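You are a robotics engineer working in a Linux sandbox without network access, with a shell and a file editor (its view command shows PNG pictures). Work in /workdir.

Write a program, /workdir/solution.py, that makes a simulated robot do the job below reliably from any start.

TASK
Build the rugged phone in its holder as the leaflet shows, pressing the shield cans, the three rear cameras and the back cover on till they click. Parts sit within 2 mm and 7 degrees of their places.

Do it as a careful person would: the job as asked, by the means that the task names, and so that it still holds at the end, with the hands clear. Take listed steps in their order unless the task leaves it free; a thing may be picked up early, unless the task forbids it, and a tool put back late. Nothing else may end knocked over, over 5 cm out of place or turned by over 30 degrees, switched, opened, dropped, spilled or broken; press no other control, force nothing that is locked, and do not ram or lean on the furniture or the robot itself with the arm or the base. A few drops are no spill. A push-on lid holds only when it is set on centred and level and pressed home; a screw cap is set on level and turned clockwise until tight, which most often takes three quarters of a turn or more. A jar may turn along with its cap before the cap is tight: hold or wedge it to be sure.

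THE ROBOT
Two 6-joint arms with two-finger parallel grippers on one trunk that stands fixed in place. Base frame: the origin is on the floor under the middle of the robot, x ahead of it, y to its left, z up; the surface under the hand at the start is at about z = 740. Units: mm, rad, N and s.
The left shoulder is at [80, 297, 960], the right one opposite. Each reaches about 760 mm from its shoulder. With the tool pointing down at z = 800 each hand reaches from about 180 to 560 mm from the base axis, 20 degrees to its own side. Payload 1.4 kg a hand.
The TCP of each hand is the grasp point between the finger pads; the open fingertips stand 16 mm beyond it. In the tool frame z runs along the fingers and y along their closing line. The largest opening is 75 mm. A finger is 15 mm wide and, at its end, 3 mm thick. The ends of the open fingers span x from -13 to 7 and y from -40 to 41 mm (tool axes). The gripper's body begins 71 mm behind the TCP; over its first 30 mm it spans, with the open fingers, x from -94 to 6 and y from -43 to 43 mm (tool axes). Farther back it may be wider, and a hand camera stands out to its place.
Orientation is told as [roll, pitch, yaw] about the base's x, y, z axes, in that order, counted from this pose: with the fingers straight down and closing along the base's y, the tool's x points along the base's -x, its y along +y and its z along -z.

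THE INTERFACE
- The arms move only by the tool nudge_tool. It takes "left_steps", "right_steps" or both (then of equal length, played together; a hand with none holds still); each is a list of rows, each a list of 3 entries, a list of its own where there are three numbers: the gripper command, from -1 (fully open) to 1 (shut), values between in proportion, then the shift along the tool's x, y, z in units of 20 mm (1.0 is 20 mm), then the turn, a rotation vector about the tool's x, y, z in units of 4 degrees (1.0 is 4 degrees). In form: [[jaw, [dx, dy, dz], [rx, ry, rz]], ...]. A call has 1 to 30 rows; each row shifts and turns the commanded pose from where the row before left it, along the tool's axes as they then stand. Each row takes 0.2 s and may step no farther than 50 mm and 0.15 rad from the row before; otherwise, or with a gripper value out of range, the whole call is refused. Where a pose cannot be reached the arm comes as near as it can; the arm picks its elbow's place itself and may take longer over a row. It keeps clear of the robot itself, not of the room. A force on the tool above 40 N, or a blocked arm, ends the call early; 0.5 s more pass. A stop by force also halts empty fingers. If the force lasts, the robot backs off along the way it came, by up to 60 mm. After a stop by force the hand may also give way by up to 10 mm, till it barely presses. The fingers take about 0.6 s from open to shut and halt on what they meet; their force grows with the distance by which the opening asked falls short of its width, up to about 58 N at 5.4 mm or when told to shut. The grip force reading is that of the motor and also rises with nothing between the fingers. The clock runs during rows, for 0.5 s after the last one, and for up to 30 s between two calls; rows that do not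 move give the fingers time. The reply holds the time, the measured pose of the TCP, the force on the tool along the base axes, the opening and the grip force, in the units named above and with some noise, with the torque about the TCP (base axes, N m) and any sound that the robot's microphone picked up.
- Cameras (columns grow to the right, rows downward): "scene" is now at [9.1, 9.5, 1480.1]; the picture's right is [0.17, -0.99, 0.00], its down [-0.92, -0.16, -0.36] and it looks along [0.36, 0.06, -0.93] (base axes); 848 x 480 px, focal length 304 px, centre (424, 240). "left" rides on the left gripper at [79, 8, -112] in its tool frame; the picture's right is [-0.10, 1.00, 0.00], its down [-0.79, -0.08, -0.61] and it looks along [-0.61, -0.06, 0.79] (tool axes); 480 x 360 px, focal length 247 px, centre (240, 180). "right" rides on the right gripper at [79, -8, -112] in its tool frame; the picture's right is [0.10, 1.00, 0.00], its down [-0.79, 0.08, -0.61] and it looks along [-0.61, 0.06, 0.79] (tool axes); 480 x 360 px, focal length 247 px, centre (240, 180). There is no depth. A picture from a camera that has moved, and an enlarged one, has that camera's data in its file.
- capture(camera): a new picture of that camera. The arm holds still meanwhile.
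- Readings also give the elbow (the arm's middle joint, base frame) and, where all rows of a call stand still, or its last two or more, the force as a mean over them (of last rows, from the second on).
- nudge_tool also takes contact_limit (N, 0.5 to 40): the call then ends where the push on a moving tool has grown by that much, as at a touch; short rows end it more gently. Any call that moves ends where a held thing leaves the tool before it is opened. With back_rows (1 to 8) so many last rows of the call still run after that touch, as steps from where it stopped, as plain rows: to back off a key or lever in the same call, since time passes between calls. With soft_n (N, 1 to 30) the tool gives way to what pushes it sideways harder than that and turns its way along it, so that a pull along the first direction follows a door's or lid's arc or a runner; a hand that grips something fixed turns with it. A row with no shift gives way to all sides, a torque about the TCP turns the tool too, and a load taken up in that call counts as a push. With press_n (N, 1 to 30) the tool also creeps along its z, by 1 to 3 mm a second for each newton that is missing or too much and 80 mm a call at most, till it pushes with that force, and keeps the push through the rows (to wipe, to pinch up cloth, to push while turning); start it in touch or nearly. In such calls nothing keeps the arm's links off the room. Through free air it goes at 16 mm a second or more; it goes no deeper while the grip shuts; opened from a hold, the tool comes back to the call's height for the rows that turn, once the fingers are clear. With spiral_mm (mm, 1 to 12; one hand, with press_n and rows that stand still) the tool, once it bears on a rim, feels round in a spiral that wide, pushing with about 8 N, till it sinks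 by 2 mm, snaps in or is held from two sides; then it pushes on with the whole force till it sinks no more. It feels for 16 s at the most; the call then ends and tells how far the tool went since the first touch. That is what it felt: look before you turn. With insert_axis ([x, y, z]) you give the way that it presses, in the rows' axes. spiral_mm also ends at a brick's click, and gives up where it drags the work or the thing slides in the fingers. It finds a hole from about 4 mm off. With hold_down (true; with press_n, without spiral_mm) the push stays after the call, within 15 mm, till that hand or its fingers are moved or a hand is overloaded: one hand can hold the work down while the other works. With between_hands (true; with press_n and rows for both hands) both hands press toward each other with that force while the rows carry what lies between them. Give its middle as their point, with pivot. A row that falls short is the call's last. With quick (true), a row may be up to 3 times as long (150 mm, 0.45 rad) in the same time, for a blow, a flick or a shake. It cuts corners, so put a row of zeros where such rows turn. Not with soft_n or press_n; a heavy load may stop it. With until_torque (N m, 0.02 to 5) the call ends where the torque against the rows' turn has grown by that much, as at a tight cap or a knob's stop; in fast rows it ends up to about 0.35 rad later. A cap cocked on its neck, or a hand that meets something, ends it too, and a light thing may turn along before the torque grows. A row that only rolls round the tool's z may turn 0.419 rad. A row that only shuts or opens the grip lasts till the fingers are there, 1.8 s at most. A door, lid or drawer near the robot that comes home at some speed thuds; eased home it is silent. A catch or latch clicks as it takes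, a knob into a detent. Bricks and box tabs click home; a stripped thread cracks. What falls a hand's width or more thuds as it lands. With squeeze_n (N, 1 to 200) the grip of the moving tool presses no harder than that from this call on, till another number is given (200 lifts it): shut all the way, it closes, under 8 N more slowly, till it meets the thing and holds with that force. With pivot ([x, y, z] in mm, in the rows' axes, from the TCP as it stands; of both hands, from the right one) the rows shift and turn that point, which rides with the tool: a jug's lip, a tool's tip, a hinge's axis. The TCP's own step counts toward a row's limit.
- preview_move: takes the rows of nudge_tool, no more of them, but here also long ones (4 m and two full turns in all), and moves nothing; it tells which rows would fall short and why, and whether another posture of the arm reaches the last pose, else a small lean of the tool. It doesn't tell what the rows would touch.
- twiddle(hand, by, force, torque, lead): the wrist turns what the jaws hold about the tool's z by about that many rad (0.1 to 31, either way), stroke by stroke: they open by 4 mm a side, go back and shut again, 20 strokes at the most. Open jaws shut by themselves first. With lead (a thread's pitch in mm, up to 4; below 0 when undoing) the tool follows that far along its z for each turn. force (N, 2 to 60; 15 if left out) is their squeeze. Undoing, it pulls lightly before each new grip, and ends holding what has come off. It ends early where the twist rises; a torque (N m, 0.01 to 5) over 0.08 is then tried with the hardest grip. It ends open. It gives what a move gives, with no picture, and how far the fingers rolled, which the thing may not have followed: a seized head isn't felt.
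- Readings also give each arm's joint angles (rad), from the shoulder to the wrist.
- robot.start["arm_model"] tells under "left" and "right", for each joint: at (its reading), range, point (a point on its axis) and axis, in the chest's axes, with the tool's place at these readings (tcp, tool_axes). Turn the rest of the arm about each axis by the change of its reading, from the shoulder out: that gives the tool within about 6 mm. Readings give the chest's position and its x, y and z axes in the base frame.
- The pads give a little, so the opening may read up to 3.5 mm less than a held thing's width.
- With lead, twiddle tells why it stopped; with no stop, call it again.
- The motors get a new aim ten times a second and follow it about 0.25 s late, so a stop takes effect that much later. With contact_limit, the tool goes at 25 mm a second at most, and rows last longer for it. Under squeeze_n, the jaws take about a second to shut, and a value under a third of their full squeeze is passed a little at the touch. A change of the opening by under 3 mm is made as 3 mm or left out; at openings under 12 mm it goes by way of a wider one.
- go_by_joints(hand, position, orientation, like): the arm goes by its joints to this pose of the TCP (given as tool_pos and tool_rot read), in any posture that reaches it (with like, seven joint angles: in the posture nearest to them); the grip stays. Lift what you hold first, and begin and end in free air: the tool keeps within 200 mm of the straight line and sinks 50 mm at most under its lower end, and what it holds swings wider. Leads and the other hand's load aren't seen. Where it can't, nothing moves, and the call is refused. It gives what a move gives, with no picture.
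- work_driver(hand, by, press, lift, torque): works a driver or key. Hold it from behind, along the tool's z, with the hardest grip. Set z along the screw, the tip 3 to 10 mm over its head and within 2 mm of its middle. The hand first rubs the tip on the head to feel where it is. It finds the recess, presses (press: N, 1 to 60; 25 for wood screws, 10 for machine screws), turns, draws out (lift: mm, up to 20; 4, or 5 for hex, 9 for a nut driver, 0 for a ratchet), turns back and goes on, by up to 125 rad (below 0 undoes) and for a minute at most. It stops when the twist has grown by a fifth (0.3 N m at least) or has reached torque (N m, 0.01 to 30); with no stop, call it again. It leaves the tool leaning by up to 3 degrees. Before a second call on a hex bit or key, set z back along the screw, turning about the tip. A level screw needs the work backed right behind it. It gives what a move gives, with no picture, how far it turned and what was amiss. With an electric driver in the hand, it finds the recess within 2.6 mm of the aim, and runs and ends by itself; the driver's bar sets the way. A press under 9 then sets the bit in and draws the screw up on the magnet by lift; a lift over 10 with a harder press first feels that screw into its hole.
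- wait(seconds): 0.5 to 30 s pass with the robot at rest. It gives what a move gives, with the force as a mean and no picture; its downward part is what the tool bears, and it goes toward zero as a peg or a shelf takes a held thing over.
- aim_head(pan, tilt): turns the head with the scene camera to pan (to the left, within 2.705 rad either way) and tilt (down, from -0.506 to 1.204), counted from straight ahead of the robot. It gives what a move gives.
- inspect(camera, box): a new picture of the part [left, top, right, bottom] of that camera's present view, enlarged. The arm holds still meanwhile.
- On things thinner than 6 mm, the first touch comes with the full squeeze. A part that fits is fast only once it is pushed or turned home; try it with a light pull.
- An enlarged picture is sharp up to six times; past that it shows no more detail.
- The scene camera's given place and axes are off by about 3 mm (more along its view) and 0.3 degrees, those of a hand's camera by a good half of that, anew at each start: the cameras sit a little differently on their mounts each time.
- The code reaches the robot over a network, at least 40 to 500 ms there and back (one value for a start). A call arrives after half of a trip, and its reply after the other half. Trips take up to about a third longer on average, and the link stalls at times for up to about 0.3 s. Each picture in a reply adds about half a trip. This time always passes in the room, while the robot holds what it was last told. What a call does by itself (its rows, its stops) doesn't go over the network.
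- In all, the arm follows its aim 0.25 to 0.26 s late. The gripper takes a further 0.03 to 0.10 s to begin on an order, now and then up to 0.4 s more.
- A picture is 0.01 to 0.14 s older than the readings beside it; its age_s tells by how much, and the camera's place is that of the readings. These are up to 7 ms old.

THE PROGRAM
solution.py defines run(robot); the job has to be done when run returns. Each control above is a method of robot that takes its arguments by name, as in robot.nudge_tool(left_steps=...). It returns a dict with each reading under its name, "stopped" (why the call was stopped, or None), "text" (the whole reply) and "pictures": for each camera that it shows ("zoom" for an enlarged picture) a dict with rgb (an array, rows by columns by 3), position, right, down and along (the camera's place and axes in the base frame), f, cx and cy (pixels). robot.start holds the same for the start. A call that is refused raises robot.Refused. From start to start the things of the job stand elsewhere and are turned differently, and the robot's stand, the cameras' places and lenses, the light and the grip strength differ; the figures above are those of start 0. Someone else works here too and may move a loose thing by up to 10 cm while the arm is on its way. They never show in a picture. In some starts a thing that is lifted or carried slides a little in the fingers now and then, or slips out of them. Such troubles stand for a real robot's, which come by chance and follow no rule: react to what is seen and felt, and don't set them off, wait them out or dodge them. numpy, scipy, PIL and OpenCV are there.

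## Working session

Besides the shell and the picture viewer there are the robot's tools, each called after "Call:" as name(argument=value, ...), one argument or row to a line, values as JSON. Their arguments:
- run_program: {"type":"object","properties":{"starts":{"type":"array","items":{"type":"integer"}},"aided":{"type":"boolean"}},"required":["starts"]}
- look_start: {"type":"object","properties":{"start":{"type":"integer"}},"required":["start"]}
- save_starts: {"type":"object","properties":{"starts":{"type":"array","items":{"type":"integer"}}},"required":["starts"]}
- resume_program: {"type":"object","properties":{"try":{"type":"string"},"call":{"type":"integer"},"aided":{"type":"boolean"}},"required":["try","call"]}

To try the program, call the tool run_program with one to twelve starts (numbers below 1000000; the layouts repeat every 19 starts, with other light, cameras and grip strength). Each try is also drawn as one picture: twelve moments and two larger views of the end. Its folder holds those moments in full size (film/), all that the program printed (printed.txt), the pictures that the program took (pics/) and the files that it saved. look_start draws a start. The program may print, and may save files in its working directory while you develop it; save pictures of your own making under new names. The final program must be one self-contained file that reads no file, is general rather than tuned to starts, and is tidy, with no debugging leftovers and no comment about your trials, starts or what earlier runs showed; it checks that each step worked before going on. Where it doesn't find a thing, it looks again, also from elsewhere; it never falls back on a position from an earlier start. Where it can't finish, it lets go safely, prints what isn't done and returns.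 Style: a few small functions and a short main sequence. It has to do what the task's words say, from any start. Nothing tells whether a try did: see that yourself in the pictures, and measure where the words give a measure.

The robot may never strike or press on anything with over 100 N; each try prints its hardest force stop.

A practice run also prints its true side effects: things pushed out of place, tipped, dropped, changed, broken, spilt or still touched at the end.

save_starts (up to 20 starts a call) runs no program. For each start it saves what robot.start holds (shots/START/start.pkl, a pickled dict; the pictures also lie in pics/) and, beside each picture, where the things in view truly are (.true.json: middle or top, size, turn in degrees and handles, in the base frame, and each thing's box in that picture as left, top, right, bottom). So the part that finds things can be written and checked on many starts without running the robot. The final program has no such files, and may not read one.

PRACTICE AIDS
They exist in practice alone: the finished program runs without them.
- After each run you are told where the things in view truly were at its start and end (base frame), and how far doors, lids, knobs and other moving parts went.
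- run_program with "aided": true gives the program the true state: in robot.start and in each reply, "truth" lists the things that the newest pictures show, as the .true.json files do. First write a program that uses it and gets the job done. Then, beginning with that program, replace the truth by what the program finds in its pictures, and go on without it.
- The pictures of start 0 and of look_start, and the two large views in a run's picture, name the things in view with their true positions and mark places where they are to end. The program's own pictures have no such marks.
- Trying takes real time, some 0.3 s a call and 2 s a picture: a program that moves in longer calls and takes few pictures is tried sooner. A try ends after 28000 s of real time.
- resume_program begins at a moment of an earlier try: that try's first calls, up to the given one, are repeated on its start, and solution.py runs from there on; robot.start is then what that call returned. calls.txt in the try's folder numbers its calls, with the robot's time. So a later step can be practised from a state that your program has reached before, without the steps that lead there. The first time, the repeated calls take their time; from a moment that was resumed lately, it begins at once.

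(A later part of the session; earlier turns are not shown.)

```bash
cd /workdir && cat src/a_head.py src/b_model.py src/c_geom.py
```

```text
from contextlib import suppress

import cv2
import numpy as np
from scipy.spatial.transform import Rotation


# ---------------------------------------------------------------- shapes
# Lengths are in mm. The "mat frame" has its origin on the mat under the phone's middle, x across the phone and
# y toward its camera end. A shape is a list of upright solids, turned as the part lies in the phone.

MAT, TABLE, PINK, NAVY = (85, 145, 200), (165, 160, 150), (230, 175, 185), (40, 50, 110)
WHITE, SILVER, STEEL, GREY = (232, 228, 212), (205, 203, 200), (120, 145, 170), (135, 135, 137)
DARK, CHARCOAL, BLACK, ORANGE, BROWN = (70, 70, 70), (60, 60, 60), (50, 50, 50), (228, 128, 48), (150, 75, 30)
PCB, GREEN, RED, BLUE, GOLD = (42, 72, 145), (35, 115, 55), (235, 95, 85), (65, 100, 195), (205, 165, 75)
FOAM, FLOOR, PCB_TOP, WALL, PIN_TOP = 7.85, 15.4, 1.45, 2.5, 26.5
SIDES = (-1, 1)


def box(x, y, sx, sy, z0, z1, top, side=None, corner=0.0):
    """One solid: middle, half sizes, heights, corner radius, colour of its top and of its sides."""
    return [[x, y, sx / 2, sy / 2, z0, z1, corner, *top, *(side or np.multiply(top, 0.75))]]


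def disc(x, y, d, z0, z1, top, side=None):
    return box(x, y, d, d, z0, z1, top, side, d / 2)


def label(x, y, sx, sy, z, colour, corner=0.0):
    return box(x, y, sx, sy, z - 0.3, z + 0.05, colour, colour, corner)


def dot(x, y, d, z, colour):
    return label(x, y, d, d, z, colour, d / 2)


def join(shapes):
    return sum(shapes, [])


def fence(x, y, sx, sy, z0, z1, thick, colour, side):
    """Four walls round an opening of sx by sy."""
    return join(box(x + s * (sx + thick) / 2, y, thick, sy + 2 * thick, z0, z1, colour, side)
                + box(x, y + s * (sy + thick) / 2, sx, thick, z0, z1, colour, side) for s in SIDES)


def pocket(x, y, sx, sy, floor=ORANGE, wall=BROWN):
    return label(x, y, sx + 0.5, sy + 0.5, FLOOR, floor) + fence(x, y, sx + 0.5, sy + 0.5, FLOOR, FLOOR + 1.5, 1.1, GREY, wall) \
        + fence(x, y, sx + 2.7, sy + 2.7, FLOOR, FLOOR + WALL, 0.4, GREY, GREY)


def socket(x, y, sx, sy):
    top = PCB_TOP + WALL
    return label(x, y, sx + 0.8, sy + 0.8, PCB_TOP, BLACK) + fence(x, y, sx + 0.8, sy + 0.8, PCB_TOP, top - 1.15, 0.9, SILVER, BLACK) \
        + fence(x, y, sx + 2.6, sy + 2.6, top - 1.2, top, 0.35, SILVER, SILVER) + fence(x, y, sx + 3.3, sy + 3.3, PCB_TOP, top, 0.03, SILVER, PCB)


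def lens(size, ring):
    return box(0, 0, size - 0.15, size - 0.15, 0, 5.7, SILVER, STEEL, 1) + label(0, 0, size - 1.45, size - 1.45, 6.45, BLACK) \
        + disc(0, 0, size - 2.3, 6.5, 8.35, ring) + dot(0, 0, size - 4.55, 8.35, BLACK) + dot(0, 0, size * 0.29, 8.4, NAVY)


def can(size, columns, colour, side):
    return box(0, 0, size - 0.2, 9.8, 0, 3.7, colour, side, 1) \
        + join(dot(4 * k - 2 * columns + 2, 2 * s, 0.95, 3.95, DARK) for k in range(columns) for s in SIDES)


def window(x0, x1, x, size):
    """The strip of the bracket's plate from x0 to x1, with a square window at x."""
    return join(box((a + b) / 2, 0, b - a, 35, 3.9, 5.5, CHARCOAL) for a, b in ((x0, x - size / 2), (x + size / 2, x1))) \
        + join(box(x, (a + b) / 2, size, b - a, 3.9, 5.5, CHARCOAL) for a, b in ((-17.5, 6.5 - size / 2), (6.5 + size / 2, 17.5)))


MAT_SHAPE = box(-62.2, 0, 328.6, 698.8, -8, 0, MAT, (150, 130, 90), 5)
MAT_MIDDLE = np.array([*MAT_SHAPE[0][:2], 0])
GRID_X, GRID_Y = np.arange(-197, 84, 20.0), np.arange(-330, 331, 20.0)
HOLDER = box(0, 0, 108, 198, 0, 11.55, WHITE, (170, 175, 170), 7) + join(
    box(45.25 * a, 78.4 * b, 6.1, 30, 11.55, 14.8, WHITE) + box(26.8 * a, 90.3 * b, 30.9, 6.1, 11.55, 14.8, WHITE) for a in SIDES for b in SIDES)
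FRAME = box(0, 0, 81.8, 171.9, 11.55, FLOOR, GREY, BLACK, 10) + join(
    box(38.1 * s, 0, 1.5, 151.5, FLOOR, FLOOR + WALL, GREY, DARK) + box(0, 83.1 * s, 61.5, 1.5, FLOOR, FLOOR + WALL, GREY, DARK) for s in SIDES) \
    + pocket(26, 74, 12, 12) + pocket(0, 74, 20, 12) + pocket(-26, 74, 15, 12) + pocket(26.25, -56.5, 17.5, 15) + pocket(-21, -56.5, 28, 15) \
    + pocket(32.6, 14, 5, 20) + pocket(-32.6, -34, 5, 20) + pocket(0, -10, 54, 70, DARK, BLACK) + dot(5, -56.5, 13.5, FLOOR + 1.45, ORANGE) \
    + join(disc(x, y, 2.9, FLOOR, 25.4, GOLD, (150, 105, 30)) for x, y in ((30, 36.5), (-32.5, 36.5), (32.5, -34), (-32.5, 14), (17, -72), (-12, -72)))
ANTENNA = box(0, 0, 4.95, 20, 0, 6.15, GREEN, corner=1) + join(label(0, 4.72 * k, 3.1, 3.1, 6.2, (240, 210, 110)) for k in (-1.5, -0.5, 0.5, 1.5))
SHAPES = {
    'main board': box(0, 0, 71.9, 35, 0, PCB_TOP, PCB, corner=2) + socket(22.5, 6.5, 12, 12) + socket(1, 6.5, 14, 14)
    + socket(-23, 6.5, 17, 17) + socket(14, -10.5, 17, 10) + socket(-16, -10.5, 24, 10),
    'headphone socket': box(0, 0, 14.95, 11.9, 0, 6.3, WHITE, corner=1) + label(0, 0, 5.4, 11.3, 6.35, BLACK),
    'earpiece': box(0, 0, 19.75, 11.75, 0, 6.35, BLACK, corner=1) + label(0, 0, 16.1, 8.55, 6.4, (150, 150, 145), 2),
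    'selfie camera': box(0, 0, 11.8, 11.8, 0, 5.3, BLACK, corner=1) + disc(0, 0, 8, 5.3, 6.9, BLACK) + dot(0, 0, 2.6, 6.9, NAVY),
    'long shield can': can(24, 5, SILVER, STEEL),
    'short shield can': can(17, 3, GOLD, (115, 115, 70)),
    'large camera': lens(17, BLACK),
    'medium camera': lens(14, BLUE),
    'small camera': lens(12, (200, 55, 45)),
    'camera bracket': window(-36, -10, -23, 18.6) + window(-10, 12, 1, 15.6) + window(12, 36, 22.5, 13.6),
    'loudspeaker': box(0, 0, 27.75, 14.7, 0, 6.8, BLACK, corner=1) + label(0, 0, 22.55, 10.6, 6.85, (150, 150, 145), 2.5),
    'vibration motor': disc(0, 0, 12.9, 0, 6, (170, 170, 165), STEEL) + dot(0, 0, 9.1, 6.55, BLUE),
    'sim reader': box(0, 0, 17.25, 14.65, 0, 5.8, SILVER, STEEL, 1) + label(0, 0, 14.75, 6.05, 5.9, (85, 80, 65)),
    'charge port board': box(0, 0, 46, 14, 0, PCB_TOP, PCB, corner=1) + box(0.1, -3.3, 8.6, 7.6, PCB_TOP, 4.35, (185, 180, 172), GREY, 1),
    'port guard': box(0, 0, 50, 14.1, 3.9, 5.45, WHITE, corner=1.5) + join(box(21.7 * s, 0, 1.5, 11.7, 0, 3.9, WHITE) for s in SIDES)
    + dot(17, 2.1, 3.9, 5.45, GREY) + dot(-12, 2.1, 3.9, 5.45, GREY),
    'far antenna strip': ANTENNA,
    'near antenna strip': ANTENNA,
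    'battery': box(0, 0, 53.9, 70.1, 0, 7, (215, 212, 212), (160, 170, 185), 2) + label(0, 30.45, 52.3, 7.65, 7, RED)
    + box(0, 36.6, 12, 3.8, 0.8, 4.3, (205, 125, 50)),
    'charging coil': box(0, 0, 72, 56, 0, 1.4, DARK, corner=2.5) + disc(0, 0, 41.6, 1.4, 4.4, (190, 120, 70), (110, 60, 30)) + dot(0, 0, 16.6, 4.4, DARK),
    'back cover': box(0, 0, 82, 172, 0, 14.5, (225, 115, 60), (160, 70, 30), 9) + box(0, 54.2, 68.4, 24, 14.5, 15.6, BLACK, corner=4)
    + box(0, -3, 25.5, 70, 14.5, 23.5, BLACK, corner=4),
}
# The kit's foam blocks: middle, size, and the turn in degrees of the part that belongs on each.
KIT = {
    'main board': (3, 160, 49.8, 21.8, 0), 'headphone socket': (43, 322, 12, 9, 0), 'earpiece': (43, 225, 9, 17, 90),
    'selfie camera': (43, 275, 9, 9, 0), 'long shield can': (-27, 225, 21, 7, 0), 'short shield can': (-27, 275, 7, 14, 90),
    'large camera': (-97, 225, 14, 14, 0), 'medium camera': (-97, 275, 11, 11, 0), 'small camera': (-97, 322, 9, 9, 0),
    'camera bracket': (-132, 160, 69.9, 30, 0), 'loudspeaker': (43, -255, 25, 12, 0), 'vibration motor': (43, -315, 10, 10, 0),
    'sim reader': (-22, -255, 12, 14.5, 90), 'charge port board': (-127, -255, 35.9, 9.9, 0), 'port guard': (-127, -315, 45.9, 10.8, 0),
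    'far antenna strip': (-12, -315, 4.9, 17, 0), 'near antenna strip': (-57, -315, 4.9, 17, 0),
    'battery': (13, -170, 39.9, 54, 0), 'charging coil': (-122, -170, 53.9, 40, 0),
}
BOARD = MAT_SHAPE + join(box(x, y, sx, sy, 0, FOAM, PINK, (185, 140, 160)) for x, y, sx, sy, _ in KIT.values())
# The parts in the leaflet's order: the place in the phone, the part that it is measured from, the width to grip
# across x and across y (0: not that way), and how far above its underside the fingers end.
PARTS = {
    'main board': ((0, 47.5, 17.5), None, (0, 35), -0.4),
    'headphone socket': ((-26, 74, FLOOR), None, (15, 12), 2.9),
    'earpiece': ((0, 74, FLOOR), None, (20, 12), 2.9),
    'selfie camera': ((26, 74, FLOOR), None, (12, 12), 3.0),
    'long shield can': ((-16, -10.5, PCB_TOP), 'main board', (24, 10), 1.5),
    'short shield can': ((14, -10.5, PCB_TOP), 'main board', (17, 10), 1.5),
    'large camera': ((-23, 6.5, PCB_TOP), 'main board', (17, 17), 2.6),
    'medium camera': ((1, 6.5, PCB_TOP), 'main board', (14, 14), 2.6),
    'small camera': ((22.5, 6.5, PCB_TOP), 'main board', (12, 12), 2.6),
    'camera bracket': ((0, 47.5, 17.4 + PCB_TOP), None, (0, 35), 3.4),
    'loudspeaker': ((-21, -56.5, FLOOR), None, (28, 15), 3.2),
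    'vibration motor': ((5, -56.5, FLOOR), None, (13, 13), 2.8),
    'sim reader': ((26.25, -56.5, FLOOR), None, (17.5, 15), 2.7),
    'charge port board': ((0, -74.1, 17.4), None, (46, 14), -0.6),
    'port guard': ((0, -74.1, 17.4 + PCB_TOP), None, (50, 14), 3.4),
    'far antenna strip': ((32.6, 14, FLOOR), None, (5, 20), 2.9),
    'near antenna strip': ((-32.6, -34, FLOOR), None, (5, 20), 2.9),
    'battery': ((0, -10, FLOOR), None, (54, 70), 2.8),
    'charging coil': ((0, -10, FLOOR + 7), None, (41.6, 41.6), 1.9),
    'back cover': ((0, 0, FLOOR), None, (25.5, 0), 16),
}
ROUND = ('vibration motor', 'charging coil')
FIRM = (BOARD, HOLDER, FRAME, SHAPES['main board'])
LONG = ('battery', 'back cover')
THIN = ('main board', 'charge port board')
CLICKS = ('long shield can', 'short shield can', 'large camera', 'medium camera', 'small camera', 'back cover')
# ---------------------------------------------------------------- poses

def pose(p=(0, 0, 0), rotation=np.eye(3)):
    T = np.eye(4)
    T[:3, :3], T[:3, 3] = rotation, p
    return T


def turn(axes, *degrees):
    return Rotation.from_euler(axes, degrees if len(degrees) > 1 else degrees[0], degrees=True).as_matrix()


def flat(x, y, z, yaw=0.0):
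    return pose((x, y, z), turn('z', yaw))


def inv(T):
    return pose(-T[:3, :3].T @ T[:3, 3], T[:3, :3].T)


def carry(T, points):
    return np.asarray(points, float) @ T[:3, :3].T + T[:3, 3]


def step_pose(step):
    return pose(step[:3], Rotation.from_rotvec(step[3:]).as_matrix())


def step_of(T):
    return np.r_[T[:3, 3], Rotation.from_matrix(T[:3, :3]).as_rotvec()]


def yaw_of(T):
    return np.degrees(np.arctan2(T[1, 0], T[0, 0]))


def lean_of(T):
    return np.degrees(np.arccos(np.clip(T[2, 2], -1, 1)))


def unit(v):
    return v / (np.linalg.norm(v, axis=-1, keepdims=True) + 1e-9)
```

```bash
cd /workdir && cat src/d_vision.py
```

```text
# ---------------------------------------------------------------- seeing

FOCUS, FAR = 150, 3000


class View:
    """A picture with its camera's pose in the mat frame, and a mask of what the hand doesn't hide."""

    def __init__(self, picture, T, enlarged=False):
        self.rgb, self.f, self.T, self.enlarged = picture['rgb'].astype(np.float32), picture['f'], T, enlarged
        self.centre = np.array([picture['cx'], picture['cy']]) - 0.5
        self.free = np.ones(self.rgb.shape[:2], np.uint8)

    def pixels(self, points):
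        p = carry(inv(self.T), points)
        return self.centre + self.f * p[..., :2] / np.maximum(p[..., 2:], 1)

    def rays(self, uv):
        return unit(np.c_[(uv - self.centre) / self.f, np.ones(len(uv))]) @ self.T[:3, :3].T

    def shows(self, uv):
        size = np.array(self.free.shape[::-1])
        at = np.clip(uv, 0, size - 1).astype(int)
        return ((uv > 3) & (uv < size - 4)).all(1) & (self.free[at[:, 1], at[:, 0]] > 0)

    def sample(self, uv):
        return cv2.remap(self.rgb, uv.astype(np.float32), None, cv2.INTER_LINEAR, borderMode=cv2.BORDER_REPLICATE)


def camera_pose(picture):
    axes = np.column_stack([picture['right'], picture['down'], picture['along']])
    return pose(picture['position'], Rotation.from_matrix(axes).as_matrix())


def cast(things, eye, rays):
    """How far each ray goes among the things, given as (solids, pose), and the colour that it meets."""
    depth, colour = np.full(len(rays), 1e4), np.tile(np.array(TABLE, float), (len(rays), 1))
    for solids, T in things:
        solids, o, d = np.asarray(solids), carry(inv(T), eye), rays @ T[:3, :3] + 1e-9
        low = np.c_[solids[:, :2] - solids[:, 2:4], solids[:, 4]] - o
        high = np.c_[solids[:, :2] + solids[:, 2:4], solids[:, 5]] - o
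        middle, reach = (low + high) / 2, np.linalg.norm(high - low, axis=1) / 2
        r, s = np.nonzero((d @ middle.T) ** 2 > (middle ** 2).sum(1) - reach ** 2)
        a, b = low[s] / d[r], high[s] / d[r]
        enter, leave = np.minimum(a, b), np.maximum(a, b)
        k = solids[s, 6] >= solids[s, 2:4].max(1)
        dk, mk = d[r[k], :2], middle[s[k], :2]
        dd = (dk ** 2).sum(1)
        along = (dk * mk).sum(1) / dd
        half = along ** 2 - ((mk ** 2).sum(1) - solids[s[k], 2] ** 2) / dd
        half = np.sign(half) * np.sqrt(np.abs(half))
        enter[k, :2], leave[k, :2] = (along - half)[:, None], (along + half)[:, None]
        t = enter.max(1)
        hits = np.flatnonzero((t < leave.min(1)) & (t > 0) & (t < depth[r]))
        hits = hits[np.argsort(-t[hits])]
        depth[r[hits]] = t[hits]
        colour[r[hits]] = np.where((enter[hits, 2] >= t[hits])[:, None], solids[s[hits], 7:10], solids[s[hits], 10:13])
    return depth, colour


def rims(solids, eye, spacing):
    """Points and directions along the rims of the solids, and up the flanks of tall round ones."""
    out = []
    for index, (x, y, hx, hy, z0, z1, corner) in enumerate(np.asarray(solids)[:, :7]):
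        if corner >= max(hx, hy):
            a = np.linspace(0, 2 * np.pi, max(10, int(2 * np.pi * hx / spacing)), endpoint=False)
            n = np.c_[np.cos(a), np.sin(a)]
            xy = n * hx + (x, y)
            across = unit(np.array([y - eye[1], eye[0] - x]))
            out += [[[*((x, y) + s * hx * across), z, 0, 0, 1, index]] for s in (-1, 1) for z in np.arange(z0 + 2.5, z1 - 1, spacing)]
        else:
            xs, ys = ((np.arange(k) + 0.5) / k * 2 * h - h for h in (hx - corner, hy - corner)
                      for k in [int(2 * h / spacing + 0.5) or 1])
            xy = np.vstack([np.c_[0 * ys + s * hx, ys] for s in (-1, 1)] + [np.c_[xs, 0 * xs + s * hy] for s in (-1, 1)]) + (x, y)
            n = np.repeat([[-1, 0], [1, 0], [0, -1], [0, 1]], [len(ys)] * 2 + [len(xs)] * 2, 0)
        rows = np.c_[xy, np.full(len(xy), z1), -n[:, 1], n[:, 0], np.zeros(len(xy)), np.full(len(xy), index)]
        out.append(rows)
        if z1 - z0 > 0.5:
            out.append(rows[((eye[:2] - xy) * n).sum(1) > 0] - (0, 0, z1 - z0, 0, 0, 0, 0))
    return np.vstack(out)


class Edges:
    """The edge points of some things that a view should show, with the change of colour across each."""

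    def __init__(self, view, things, others=(), grid=False, gap=5):
        eye, rows = view.T[:3, 3], []
        for number, (solids, T) in enumerate(things):
            solids = np.asarray(solids)
            distance = max(np.linalg.norm(T[:3, 3] - eye) if solids[:, 2].max() < 100 else eye[2], 120)
            r = rims(solids, carry(inv(T), eye), gap * distance / view.f)
            rows.append(np.c_[carry(T, r[:, :3]), r[:, 3:6] @ T[:3, :3].T, r[:, 6], np.full(len(r), number)])
        if grid:
            rows.append([[x, y + 10, 0, 0, 1, 0, -1, -1] for x in GRID_X for y in GRID_Y[:-1]]
                        + [[x + 10, y, 0, 1, 0, 0, -2, -1] for x in GRID_X[:-1] for y in GRID_Y])
        rows = np.vstack(rows)
        rows = rows[view.shows(view.pixels(rows[:, :3]))]
        uv = view.pixels(rows[:, :3])
        tangent = view.pixels(rows[:, :3] + rows[:, 3:6]) - uv
        normal = unit(tangent)[:, ::-1] * (1, -1)
        depth, colour = cast([*things, *others], eye, view.rays(np.vstack([uv, uv + 1.5 * normal, uv - 1.5 * normal])))
        n, line = len(rows), rows[:, 6] < 0
        change = colour[n:2 * n] - colour[2 * n:]
        change[line] = 20
        keep = (depth[:n] > np.linalg.norm(rows[:, :3] - eye, axis=1) - 0.3) & (np.linalg.norm(change, axis=1) > 30)
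        self.view, self.points, self.normal, self.change, self.line = view, rows[keep, :3], normal[keep], change[keep], line[keep]
        self.rows, self.length = rows[keep], np.linalg.norm(tangent[keep], axis=1)

    def responses(self, reach):
        """How much the picture looks like each edge (0 to 1), at every half pixel across it."""
        uv, across = self.view.pixels(self.points), np.arange(-2 * reach - 4, 2 * reach + 5) / 2
        middle = uv[:, None] + self.normal[:, None] * across[:, None]
        along = self.normal[:, ::-1] * (1, -1) * np.where(self.line, 1.5 * self.length, 1)[:, None]
        profile = np.mean([self.view.sample(middle + k * along[:, None]) for k in (-2, -1, 0, 1, 2)], 0)
        profile = np.einsum('nkc,nc->nk', profile, unit(self.change))
        slope = (profile[:, 6:-2] - profile[:, 2:-6]) / (0.5 * np.linalg.norm(self.change, axis=1)[:, None])
        ridge = (profile[:, 4:-4] - np.maximum(profile[:, 8:], profile[:, :-8])) / 5
        value = np.maximum(np.where(self.line[:, None], ridge, slope), 0)
        return value / (value + 0.5)


def peaks(response, expected, width):
    """The likeliest place of each edge near where it is expected, in pixels, and its strength."""
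    reach = (response.shape[1] - 1) / 4
    across = np.arange(1, response.shape[1] - 1) / 2 - reach
    a, b, c = response[:, :-2], response[:, 1:-1], response[:, 2:]
    score = b * ((b >= a) & (b > c)) * np.exp(-0.5 * ((across - expected[:, None]) / width) ** 2)
    row, k = np.arange(len(b)), score.argmax(1)
    a, b, c = a[row, k], b[row, k], c[row, k]
    return across[k] + np.clip(0.25 * (c - a) / (2 * b - a - c + 1e-6), -0.3, 0.3), b * (score[row, k] > 0)


def slopes(edges, frame):
    """Pixels that each edge point moves across its edge for a small step, in the frame's axes, of what it is on."""
    view = edges.view
    p = carry(inv(view.T), edges.points)
    g = np.c_[edges.normal, -(edges.normal * p[:, :2]).sum(1) / p[:, 2]] * view.f / p[:, 2:]
    g = g @ view.T[:3, :3].T @ frame[:3, :3]
    return np.c_[g, np.cross(carry(inv(frame), edges.points), g)]


def fit(edge_sets, frame, spread, reach, centre=np.zeros(6)):
    """The small step that lays the edges on the pictures' own, given its expected size along and about the frame's axes.

    Also gives the share of the edges that is then found, and the step's covariance.
    """
    J = np.vstack([slopes(e, frame) for e in edge_sets])
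    prior = np.diag(1 / np.square(np.r_[spread[:3], np.radians(spread[3:])]))
    if len(J) < 8:
        return np.zeros(6), 0.0, np.linalg.inv(prior)
    response = np.vstack([e.responses(reach) for e in edge_sets if len(e.points)])
    step = np.zeros(6)
    for width in np.geomspace(reach / 1.5, 0.7, 9):
        found, strength = peaks(response, J @ step, 1.5 * width)
        weight = strength ** 2 / (1 + ((found - J @ step) / width) ** 2) ** 2 / (0.5 + width ** 2)
        H = J.T @ (J * weight[:, None]) + prior
        step = np.linalg.solve(H, J.T @ (weight * found) + prior @ centre)
    return step, np.mean((strength > 0.35) & (np.abs(found - J @ step) < 1.2)), np.linalg.inv(H)


def gradients(view, shrink):
    """The picture's colour slopes along columns and rows, smaller and with strong edges toned down."""
    small = cv2.GaussianBlur(cv2.resize(view.rgb, None, fx=1 / shrink, fy=1 / shrink, interpolation=cv2.INTER_AREA), (0, 0), 0.9)
    g = np.array([cv2.Sobel(small, -1, 1, 0), cv2.Sobel(small, -1, 0, 1)]) / 8
    free = cv2.resize(view.free, small.shape[1::-1], interpolation=cv2.INTER_NEAREST)
    return g * (free / (np.sqrt((g ** 2).sum((0, 3))) + 12))[..., None].astype(np.float32)


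def slide(edges, reach, shrink=2, slopes_seen=None):
    """The shift in the picture, up to reach pixels, at which the edges match best, and how well (0 to 1)."""
    g = gradients(edges.view, shrink) if slopes_seen is None else slopes_seen
    k = ~edges.line
    if k.sum() < 8:
        return np.zeros(2), 0.0
    at = np.rint((edges.view.pixels(edges.points[k]) + 0.5) / shrink - 0.5).astype(int)
    low, size, pad = at.min(0), np.ptp(at, axis=0) + 1, int(reach / shrink) + 1
    score = 0
    for axis in (0, 1):
        template = np.zeros((size[1], size[0], 3), np.float32)
        np.add.at(template, (at[:, 1] - low[1], at[:, 0] - low[0]), unit(edges.change[k]) * edges.normal[k, axis, None])
        padded = cv2.copyMakeBorder(g[axis], pad, pad, pad, pad, cv2.BORDER_CONSTANT)
        window = padded[low[1]:low[1] + size[1] + 2 * pad, low[0]:low[0] + size[0] + 2 * pad]
        score = score + cv2.matchTemplate(window, template, cv2.TM_CCORR)
    _, best, _, where = cv2.minMaxLoc(score)
    return (np.array(where) - pad) * float(shrink), best / k.sum()


def place_camera(views, things, others, reach, spread=(20, 20, 20, 5, 5, 5), rounds=(8, 4, 3)):
    """Corrects the pose that the views share, by the things of known place.

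    Gives the share of their edges that is found, and the covariance of the point in focus.
    """
    def move(T):
        for view in views:
            view.T = T

    first = views[0]
    if reach:
        shift, _ = slide(Edges(first, things, others), reach)
        move(first.T @ pose(rotation=Rotation.from_rotvec(np.array([shift[1], -shift[0], 0]) / first.f).as_matrix()))
    for width in rounds:
        frame = first.T @ pose((0, 0, FOCUS))
        step, share, cov = fit([Edges(v, things, others, grid=width < 5) for v in views], frame, spread, width)
        move(frame @ inv(step_pose(step)) @ pose((0, 0, -FOCUS)))
    return share, cov


def locate(solids, guess, views, others, spread, reach=0, axes=np.eye(4)):
    """The pose of a thing near a guess, and the share of its edges that is found there.

    spread: the expected error along and about the axes, which are fixed to the thing.
    reach: how many mm it may lie aside in the enlarged views.
    """
    frame = guess @ axes
    if reach:
        middle = carry(inv(axes), (0, 0, np.asarray(solids)[:, 5].mean()))
        rows, shifts = [np.diag(0.3 / np.array(spread[:3]))], [np.zeros(3)]
        for view in [view for view in views if view.enlarged]:
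            uv = view.pixels(carry(frame, middle + np.eye(4, 3)))
            rows.append((uv[:3] - uv[3]).T)
            shifts.append(slide(Edges(view, [(solids, guess)], others), reach * np.abs(rows[-1]).max())[0])
        frame = frame @ pose(np.linalg.lstsq(np.vstack(rows), np.concatenate(shifts))[0])
    start = frame
    for width in (14, 8, 4, 3)[reach < 7:]:
        edge_sets = [Edges(view, [(solids, frame @ inv(axes))], others) for view in views]
        step, share, _ = fit(edge_sets, frame, spread, width, step_of(inv(frame) @ start))
        frame = frame @ step_pose(step)
    return frame @ inv(axes), share


def tones(rgb):
    """Colours as numbers whose distance counts hue more than shade."""
    logs = np.log(rgb + 15)
    return logs - 0.7 * logs.mean(-1, keepdims=True)


def oddness(view, things, step):
    """At every so many pixels: how far the picture's colour is from what the things should show there, and that colour."""
    uv = np.moveaxis(np.indices(view.free.shape)[::-1, ::step, ::step], 0, 2)
    depth, colour = cast(things, view.T[:3, 3], view.rays(uv.reshape(-1, 2)))
    colour, free = colour.reshape(*uv.shape[:2], 3), view.free[::step, ::step] > 0
    gap = tones(cv2.blur(view.rgb, (3, 3))[::step, ::step]) - tones(colour)
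    known = free & (depth.reshape(free.shape) < FAR)
    light = np.median(gap[known if known.any() else free], 0)
    return np.linalg.norm(gap - light, axis=2) * free, colour


def evidence(solids, T, views, others):
    """Whether the colours of the views speak for a thing at a pose (up to 1) or against it (down to -1)."""
    sums = np.zeros(2)
    for view in views:
        (absent, plain), (present, painted) = (oddness(view, things, 5) for things in (others, [*others, (solids, T)]))
        sums += [odd[(plain != painted).any(2)].sum() for odd in (absent, present)]
    return (sums[0] - sums[1]) / (sums.sum() + 1e-9)


def from_above(middle, radius, scale):
    """An empty view of a square round a point from far above, with so many pixels to a mm."""
    size = 2 * int(radius * scale)
    return View({'rgb': np.zeros((size, size, 3)), 'f': FAR * scale, 'cx': size / 2, 'cy': size / 2},
                pose(np.add(middle, (0, 0, FAR)), turn('x', 180)))


def search(solids, view, known, middle, radius, scale, step):
    """The best match for a thing that lies level with a point and within a radius of it: its score and pose.

    What the known things explain is left out, and so is all that lies far off the mat. step: the degrees between the turns tried.
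    """
    top = np.add(middle, (0, 0, np.median(np.asarray(solids)[:, 5])))
    blank, seen = from_above(top, radius, scale), from_above(top, radius, scale)
    rays = seen.rays(np.indices(seen.free.shape)[::-1].reshape(2, -1).T)
    points = (seen.T[:3, 3] - rays * FAR / rays[:, 2:]).reshape(*seen.free.shape, 3)
    maps = view.pixels(points).astype(np.float32)
    seen.rgb, seen.free = view.sample(maps), cv2.remap(view.free, maps, None, cv2.INTER_NEAREST)
    if known:
        odd = np.clip(oddness(view, known, 2)[0] / 0.25 - 0.8, 0, 1).astype(np.float32)
        odd = cv2.dilate(cv2.erode(odd, np.ones((2, 2)), anchor=(0, 0)), np.ones((6, 6)))
        near = (np.abs(points - MAT_MIDDLE)[..., :2] < np.add(MAT_SHAPE[0][2:4], (45, 80))).all(2)
        seen.free = seen.free * near * cv2.remap(odd, maps / 2, None, cv2.INTER_LINEAR)
    slopes_seen, found = gradients(seen, 1), []
    for yaw in range(-180, 180, step):
        T = flat(*middle, yaw)
        shift, score = slide(Edges(blank, [(solids, T)], [(MAT_SHAPE, pose(middle))] * bool(known), gap=2), radius * scale, 1, slopes_seen)
        found.append((score, pose((shift[0] / scale, -shift[1] / scale, 0)) @ T))
    return max(found, key=lambda match: match[0])


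def fingertip(view):
    """The middle of the last 6 square mm of the finger that an enlarged view shows against the mat."""
    crop = np.s_[95:265, 150:330]
    blue, free = cv2.GaussianBlur(view.rgb[..., 2] - view.rgb[..., 0], (0, 0), 1.5)[crop], view.free[crop] > 0
    dark = blue < 0.5 * np.median(blue[free])
    labels = cv2.connectedComponents(dark.astype(np.uint8))[1]
    finger = labels == np.bincount(labels[dark & ~free], minlength=2).argmax()
    top = finger.any(1).argmax()
    column = int(np.flatnonzero(finger[top]).mean())
    window = np.zeros_like(finger)
    window[max(top - 15, 0):top + 45, max(column - 45, 0):column + 45] = True
    near = cv2.dilate(finger.astype(np.uint8), np.ones((9, 9))) > 0
    finger = window & near & (blue < (np.median(blue[window & ~near]) + np.median(blue[window & finger])) / 2)
    counts = finger.sum(1)
    weight = finger * np.clip((6 * (view.f / FOCUS) ** 2 - np.cumsum(counts) + counts) / np.maximum(counts, 1), 0, 1)[:, None]
    return (np.indices(finger.shape)[::-1] * weight).sum((1, 2)) / (weight.sum() + 1e-9) + (crop[1].start, crop[0].start)
```

```bash
cd /workdir && cat src/e_arm.py
```

```text
# ---------------------------------------------------------------- arms
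# A hand's pose has its origin between the ends of the fingers, y along the closing line, z up the fingers and
# x away from its camera.

UPRIGHT = np.diag([-1.0, 1.0, -1.0])
TIPS = pose((2, 0, 16), UPRIGHT)
JOINTS = [0, 1, 3, 4, 5, 6]
STIFFNESS = np.array([80, 80, 80, 10, 10, 10]) * 1000.0
FRICTION = np.array([0.0045, 0.013, 0.009, 0.007, 0.0085, 0.005])
SLACK, BENT, CARRY, NEAR = 0.0025, 0.42, 48, 340
# A finger's sections: height, the far edge's x and the thickness.
FINGER = np.array([[0, 8, 3.2], [20, 26, 7.5], [60, 67, 24], [75, 80, 27]])
# The front edge of the plate that the arms stand on, in the base frame.
PLATE = np.array([163, 0, 856])
FINGERTIPS = np.array([[-4, -39.35, 0.65], [-4, 39.35, 0.65]])


class Failed(Exception):
    """A step didn't work."""


class Stopped(Failed):
    """The robot ended a move early."""


class Lost(Failed):
    """A part isn't where it was."""


def hand_pose(p, yaw, tilt):
    return pose(p, turn('yz', -tilt, yaw))


class Chain:
    """The joints and links of one arm, in the base frame."""

    def __init__(self, start, side):
        model, chest = start['arm_model'][side], np.array(start['chest position'])
        self.at, self.range = np.array(model['at'])[JOINTS], np.array(model['range'])[JOINTS].T + [[0.02], [-0.02]]
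        self.range[0, 2] = BENT
        self.points, self.axes = np.array(model['point'])[JOINTS] + chest, unit(np.array(model['axis'])[JOINTS])
        self.home = pose(model['tcp'] + chest, Rotation.from_matrix(np.transpose(model['tool_axes'])).as_matrix()) @ TIPS

    def forward(self, q):
        """The hand's poses and Jacobians for rows of joint angles."""
        q = np.atleast_2d(q)
        spins = Rotation.from_rotvec(((q - self.at)[..., None] * self.axes).reshape(-1, 3)).as_matrix().reshape(-1, 6, 3, 3)
        T, axes, points = np.tile(np.eye(4), (len(q), 1, 1)), np.zeros((len(q), 6, 3)), np.zeros((len(q), 6, 3))
        for j in range(6):
            axes[:, j], points[:, j] = T[:, :3, :3] @ self.axes[j], T[:, :3, :3] @ self.points[j] + T[:, :3, 3]
            T[:, :3, :3] = T[:, :3, :3] @ spins[:, j]
            T[:, :3, 3] = points[:, j] - T[:, :3, :3] @ self.points[j]
        T = T @ self.home
        return T, np.concatenate([np.cross(axes, T[:, None, :3, 3] - points), axes], 2).mT

    def inverse(self, T, q=None, rounds=20, offsets=0):
        """Joint angles for the hand's poses, and by how many mm each falls short."""
        T, scale = np.reshape(T, (-1, 4, 4)), np.array([1, 1, 1, 200, 200, 200])
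        if q is None:
            bearing = np.arctan2(*(T[:, :2, 3] - self.points[0, :2]).T[::-1])
            roll = (np.arctan2(-T[:, 0, 1], T[:, 1, 1]) - bearing + np.pi) % (2 * np.pi) - np.pi
            q = np.c_[-bearing, np.tile([0.8, 1.3, 1.0, 1.57], (len(T), 1)), roll]
        q = np.atleast_2d(q)
        for _ in range(rounds):
            now, J = self.forward(q + offsets)
            gap = scale * np.c_[T[:, :3, 3] - now[:, :3, 3], Rotation.from_matrix(T[:, :3, :3] @ now[:, :3, :3].mT).as_rotvec()]
            J, step = J * scale[:, None], 0 * q
            for _ in range(2):
                J = J * ~((q <= self.range[0]) & (step < 0) | (q >= self.range[1]) & (step > 0))[:, None]
                step = np.linalg.solve(J.mT @ J + 4 * np.eye(6), J.mT @ gap[..., None])[..., 0]
            q = np.clip(q + step / np.maximum(1, np.abs(step).max(1, keepdims=True) / 0.3), *self.range)
        return q, np.linalg.norm(gap, axis=1)


class Arm(Chain):
    """One arm: its readings, what has been learnt about their errors, and moves that allow for its friction."""

    def __init__(self, robot, side):
        super().__init__(robot.start, side)
        self.robot, self.side, self.jaw = robot, side, 75.0
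        self.parked = self.calibrated = self.snapped = False
        # The readings' errors: six joint offsets, the sag of three joints under load, and the mat's place and turn.
        self.errors, self.cov = np.zeros(13), np.diag(np.r_[[0.04] * 6, [0.015] * 3, 8, 8, 6, 0.6] ** 2)
        # How far each joint trails its command: whichever way it moves, and on top of that against its motion.
        self.drag, self.drag_cov = np.c_[np.zeros(6), FRICTION], np.tile(np.diag([0.005, 0.002]) ** 2, (6, 1, 1))
        self.q = np.array(robot.start[side + '_joint angles'])[JOINTS]
        self.turret = self.q[0]
        self.note(robot.start)
        self.aim, self.command = self.reading, self.q
        self.camera = self.mount = inv(self.reading) @ camera_pose(robot.start['pictures'][side])
        self.reset()

    def note(self, reply):
        """Takes in the readings of a reply."""
        self.reply, self.width, self.force = reply, reply[self.side + '_width'], np.array(reply[self.side + '_force'])
        axes = Rotation.from_euler('xyz', reply[self.side + '_tool_rot']).as_matrix() @ UPRIGHT
        self.snapped |= 'snap' in reply['text'] or 'click' in reply['text']
        self.reading = pose(reply[self.side + '_tool_pos'], axes) @ TIPS
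        q = self.inverse(self.reading, np.array(reply[self.side + '_joint angles'])[JOINTS], 2)[0][0]
        moved, self.q = np.abs(q - self.q).sum(), q
        self.turret = np.clip(self.turret, q[0] - SLACK, q[0] + SLACK)
        self.cov[:6, :6] += np.eye(6) * 0.002 ** 2 * min(moved, 1)
        self.drag_cov[:, 0, 0] += np.array([0.001, 0.003, 0.003, 0.003, 0.002, 0.001]) ** 2 * moved ** 2 + 0.0003 ** 2

    def offsets(self, q, errors):
        return errors[:6] + np.r_[0, errors[6:9], 0, 0] * self.forward(q)[1][:, 2] / 300

    def pose(self, change=0):
        """Where the hand truly is, in the mat frame."""
        errors = self.errors + change
        return inv(flat(*errors[9:])) @ self.forward(np.r_[self.turret, self.q[1:]] + self.offsets(self.q, errors))[0][0]

    def angles(self, targets):
        """What the joints read with the hand at poses in the mat frame, and by how many mm each falls short."""
        targets = flat(*self.errors[9:]) @ targets
        q = self.inverse(targets, rounds=12)[0]
        offsets = self.offsets(q - self.errors[:6], self.errors)
        return self.inverse(targets, q - offsets, 6, offsets)

    def reach(self, target):
        q, short = self.angles(target)
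        if short[0] > 1:
            raise Failed('a pose is out of reach')
        return q[0]

    def learn(self, seen, cov):
        """Corrects the errors by the camera's pose as a picture shows it."""
        ahead = self.mount @ pose((0, 0, FOCUS))
        back = inv(self.pose() @ ahead)
        H = np.transpose([step_of(back @ self.pose(d * 1e-5) @ ahead) / 1e-5 for d in np.eye(13)])
        gain = self.cov @ H.T @ np.linalg.inv(H @ self.cov @ H.T + cov)
        self.errors = self.errors + gain @ step_of(back @ seen @ pose((0, 0, FOCUS)))
        self.cov = self.cov - gain @ H @ self.cov
        self.cov = (self.cov + self.cov.T) / 2

    def row(self, start, end, share=1.0):
        """The robot's row for a share of the way from one aim to another."""
        step = share * step_of(TIPS @ inv(start) @ end @ inv(TIPS))
        return [float(np.clip(1 - self.jaw / 37.5, -1, 1)), list(step[:3] / 20), list(np.degrees(step[3:]) / 4)]

    def send(self, commands, **options):
        """Moves through the commanded joint angles, one row each, or more where the steps are long."""
        rows = []
        for aim in self.forward(np.clip(commands, *self.range))[0]:
            step = step_of(TIPS @ inv(self.aim) @ aim @ inv(TIPS))
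            for k in range(int(max(np.linalg.norm(step[:3]) / 45, np.linalg.norm(step[3:]) / 0.14)) + 1, 0, -1):
                rows.append(self.row(self.aim, aim, 1 / k))
                self.aim = self.aim @ inv(TIPS) @ step_pose(np.r_[np.multiply(rows[-1][1], 20), np.radians(rows[-1][2]) * 4]) @ TIPS
        self.command = commands[-1]
        for first in range(0, len(rows), 30):
            self.note(self.robot.nudge_tool(**{self.side + '_steps': rows[first:first + 30]}, **options))
            why = self.reply['stopped'] or ('out of reach' in self.reply['text'] and 'the arm fell short')
            if why:
                say('STOP', self.reply['text'])
                self.aim, self.command = self.reading, self.q + self.drag[:, 0]
                self.reset()
                raise Stopped(why)

    def reset(self):
        """Sets the robot's own aim to the command anew: the two drift apart over many moves."""
        command = np.clip(self.command, *self.range)
        aim = self.forward(command)[0][0]
        tool = aim @ inv(TIPS)
        with suppress(self.robot.Refused):
            self.note(self.robot.go_by_joints(hand=self.side, position=list(tool[:3, 3]), like=list(np.insert(command, 2, 0)),
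                                              orientation=list(Rotation.from_matrix(tool[:3, :3] @ UPRIGHT).as_euler('xyz'))))
            self.aim = aim

    def trailed(self, command, way):
        """Learns from how far the joints have stayed behind a command after a free move the given ways."""
        H = np.c_[np.ones(6), way]
        PH = np.einsum('jab,jb->ja', self.drag_cov, H)
        gain = PH / ((PH * H).sum(1) + 0.003 ** 2)[:, None]
        self.drag += gain * np.clip(command - self.q - (self.drag * H).sum(1), -0.012, 0.012)[:, None]
        self.drag_cov -= gain[:, :, None] * PH[:, None]

    def rise(self, q):
        """Joint steps that raise the fingertips by 1 mm, with every joint in motion so that none sticks."""
        J = self.forward(q)[1][0]
        return np.linalg.solve(np.vstack([J[:3], np.eye(6)[[0, 2, 5]]]), [0, 0, 1, 0.0008, -0.0016, 0.0006])

    def column(self, q, heights, way=-1):
        """Commands that go down (-1) or up (1) through the given heights above the joint angles."""
        up = self.rise(q)
        return q + self.drag[:, 0] + way * self.drag[:, 1] * np.sign(up) + np.outer(heights, up)

    def bearing(self, q, forces):
        """Commands that press straight down from the joint angles with the given forces."""
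        return self.column(q, [0]) - np.outer(forces, self.forward(q)[1][0, 2] / STIFFNESS)

    def miss(self, target):
        """How far the fingertips are from a pose: ahead, along the closing line and above it."""
        return (self.pose() - target)[:3, 3] @ turn('z', np.degrees(np.arctan2(-target[0, 1], target[1, 1])))

    def come_down(self, target, height=20, before=None):
        """Comes straight down to a pose in free air from above it."""
        q = self.reach(target) - np.r_[SLACK, np.zeros(5)]
        if before is None:
            before = self.column(self.q, np.array([0.15, 0.4, 0.8]) * max(target[2, 3] + height - self.pose()[2, 3], 0), 1)
        commands = [*before, *self.column(q, height * np.array([1, 1, 0.6, 0.3, 0.12, 0.04, 0]))]
        self.send([*commands, commands[-1], q + self.drag[:, 0]])
        self.trailed(commands[-1], -np.sign(self.rise(q)))
        self.turret = self.q[0] + SLACK

    def settle(self, target, tolerance, tries=4):
        """Comes down to a pose anew, so many times at most, till it is met. Tells whether no move was needed."""
        for count in range(tries):
            say('    settle', count, self.miss(target))
            if (np.abs(self.miss(target)) < tolerance).all():
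                return not count
            self.come_down(target)
        return False

    def bear(self, target, force):
        """Sinks onto a pose from a little above it and bears on it with a force."""
        q = self.reach(target) - np.r_[SLACK, np.zeros(5)]
        self.send([*self.column(q, self.miss(target)[2] * np.array([0.85, 0.6, 0.35, 0.15, 0.05, 0])),
                   *self.bearing(q, force * np.array([0.1, 0.25, 0.5, 0.75, 1, 1]))])
        self.turret = self.q[0] + SLACK

    def click(self):
        """Presses straight down from where the fingers bear, harder and harder till a click is heard, and rises again."""
        q, start, down = self.q, self.reading[:3, 3], -(self.reading @ inv(TIPS))[2, :3]
        with suppress(Stopped):
            for force in (7, 10, 13, 16, 19, 22, 26, 30, 30):
                if self.snapped or np.linalg.norm(self.reading[:3, 3] - start) > 4 + force / 8:
                    break
                if force < 25:
                    self.send(self.bearing(q, force - np.array([2, 1, 0, 0, 0])))
                else:
                    self.note(self.robot.nudge_tool(**{self.side + '_steps': [self.row(self.aim, self.aim)] * 15}, press_n=force, insert_axis=list(down)))
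                say('  press', self.side, force, self.reading[:3, 3] - start, 'F', self.force, self.snapped, self.reply['stopped'])
        self.command = self.column(q, [5], 1)[0]
        self.reset()
        say('  risen', self.reading[:3, 3] - start, self.force)

    def lift(self, height):
        """Goes straight up."""
        self.send(self.column(self.q, [0, 3, min(8, height), height, height], 1))

    def meets_body(self, commands):
        """Asks the robot whether its own body is in the way of the commands."""
        aims = [self.aim, *self.forward(np.clip(commands, *self.range))[0]]
        return min(aim[0, 3] for aim in aims) < NEAR and 'body' in self.robot.preview_move(
            **{self.side + '_steps': [self.row(start, end) for start, end in zip(aims, aims[1:])]})['text']

    def route(self, target, level=CARRY):
        """Commands that lead round the robot's body to a level above a pose, and that level's height. None if there is no such way."""
        q, height = self.reach(target), max(20, level - target[2, 3])
        ends = np.array([self.command, self.column(q, [height])[0]])
        places = self.forward(ends)[0][:, :3, 3]
        count = int(max(np.linalg.norm(places[1] - places[0]) / 22, np.abs(ends[1] - ends[0]).max() / 0.09)) + 2
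        share = (1 - np.cos(np.pi * np.arange(1, count) / count))[:, None] / 2
        path = ends[0] + share * (ends[1] - ends[0])
        poses = self.forward(path)[0]
        for bulge in (0, 40, 90):
            poses[:, :3, 3] = places[0] + share * (places[1] - places[0]) + np.sqrt(np.sin(np.pi * share)) * (bulge, 0, 0)
            path = self.inverse(poses, path, 6)[0]
            if not self.meets_body([*path[::count // 24 + 1], *self.column(q, [height, 0])]):
                return path, height
            say('    body', self.side, bulge, target[:3, 3], round(yaw_of(target)), round(lean_of(target)))
        return None

    def can_go(self, target):
        """Whether there is a way to a pose, with some room to spare toward the robot."""
        with suppress(Failed):
            return (flat(*self.errors[9:]) @ target)[0, 3] > NEAR or self.route(pose((-8, 0, -6)) @ target) is not None
        return False

    def go(self, target, level=CARRY):
        """Goes up to a level, over to a pose and down to it."""
        self.parked = False
        if self.pose()[2, 3] < level - 3:
            self.lift(level - self.pose()[2, 3])
        self.reset()
        route = self.route(target, level)
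        if route is None:
            raise Failed("the robot's body is in the way")
        self.come_down(target, route[1], route[0])

    def park(self):
        if not self.parked:
            self.go(inv(flat(*self.errors[9:])) @ hand_pose((250, 400 if self.side == 'left' else -400, 950), 0, 0))
        self.parked = True

    def grip(self, jaw, **options):
        self.jaw = jaw
        self.send([self.command] * 2, **options)

    def view(self, box=None):
        """A new picture of the hand's camera, or of a part of its view, with the fingers and the robot's plate masked."""
        if box is None:
            picture = self.robot.capture(camera=self.side)['pictures'][self.side]
        else:
            picture = self.robot.inspect(camera=self.side, box=[float(b) for b in box])['pictures']['zoom']
        view = View(picture, self.mount, box is not None)
        for s in SIDES:
            corners = np.array([[(x, s * (self.width / 2 + y), z) for x in (-5.3, far) for y in (-0.2, thick + 1)] for z, far, thick in FINGER])
            for k in range(len(FINGER) - 1):
                outline = cv2.convexHull(np.rint(view.pixels(corners[k:k + 2].reshape(-1, 3))).astype(np.int32))
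                cv2.fillConvexPoly(view.free, outline, 0)
        view.free[max(0, int(view.pixels(np.array([-5, 40, 74]))[1])):] = 0
        view.T = self.pose() @ self.mount
        eye = flat(*self.errors[9:]) @ view.T
        if eye[2, 3] > PLATE[2]:
            normal = np.cross(PLATE + (8, 0, 0) - eye[:3, 3], (0, 1, 0)) @ eye[:3, :3]
            v, u = np.indices(view.free.shape)
            view.free[normal[0] * (u - view.centre[0]) + normal[1] * (v - view.centre[1]) + normal[2] * view.f < 0] = 0
        view.free = cv2.erode(view.free, np.ones((7, 7), np.uint8))
        return view

    def calibrate(self):
        """Corrects the camera's mount by where it shows the open fingertips against the mat. Tells whether that worked."""
        rays = []
        for point in FINGERTIPS:
            middle = View(self.robot.start['pictures'][self.side], self.mount).pixels(point)
            view = self.view(np.r_[middle - (40, 30), middle + (40, 30)])
            view.T = self.mount
            rays.append(view.rays(fingertip(view)[None])[0])
        across = np.eye(3) - np.einsum('ka,kb->kab', rays, rays)
        eye = np.linalg.lstsq(np.vstack(across), np.einsum('kab,kb->ka', across, FINGERTIPS).ravel())[0]
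        miss = np.abs(np.einsum('kab,kb->ka', across, FINGERTIPS - eye)).max()
        say('tips', self.side, round(miss, 3), eye - self.camera[:3, 3])
        if miss < 0.4 and np.linalg.norm(eye - self.camera[:3, 3]) < 9:
            self.mount, self.calibrated = pose(eye, self.mount[:3, :3]), True
            self.cov[:6, :6] += np.eye(6) * 0.01 ** 2
        return self.calibrated

    def look(self, things, others=(), close=None):
        """Looks, finds the hand's true pose by the things of known place, and gives the views.

        close: a point in the mat frame and the size in mm of what is to be seen enlarged round it.
        """
        views = [self.view()]
        guess, best = views[0].T, (0, None, None)
        for reach, roll in ((0, 0), (40, 0), (60, 4), (60, -4), (60, 8), (60, -8)):
            views[0].T = guess @ inv(self.mount) @ flat(0, 0, 0, roll) @ self.mount
            best = max(best, (*place_camera(views, things, others, reach), views[0].T), key=lambda b: b[0])
            if best[0] > 0.6:
                break
        share, cov, views[0].T = best
        self.share = [share]
        if share < 0.4:
            say('NO BEARINGS', share)
            raise Failed('the hand camera finds no bearings')
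        if close is not None:
            point, size = close
            half = np.clip(size / 2 * views[0].f / np.linalg.norm(point - guess[:3, 3]), 40, 200) * np.array([1, 0.75])
            middle = np.clip(views[0].pixels(point), half, (480, 360) - half)
            views.append(self.view(np.r_[middle - half, middle + half]))
            views[1].T = views[0].T
            # The phone has some play in its holder, so the holder doesn't count for the close look.
            things, holder = ([thing for thing in things if (thing[0] is HOLDER) == wanted] for wanted in (False, True))
            share, cov = place_camera(views, things, [*others, *holder], 0, rounds=(8, 5, 3))
            self.share += [share]
        self.learn(views[0].T, 4 * cov + np.diag([0.03] * 3 + [0.0008] * 3) ** 2)
        for view in views:
            view.T = self.pose() @ self.mount
        return views
```

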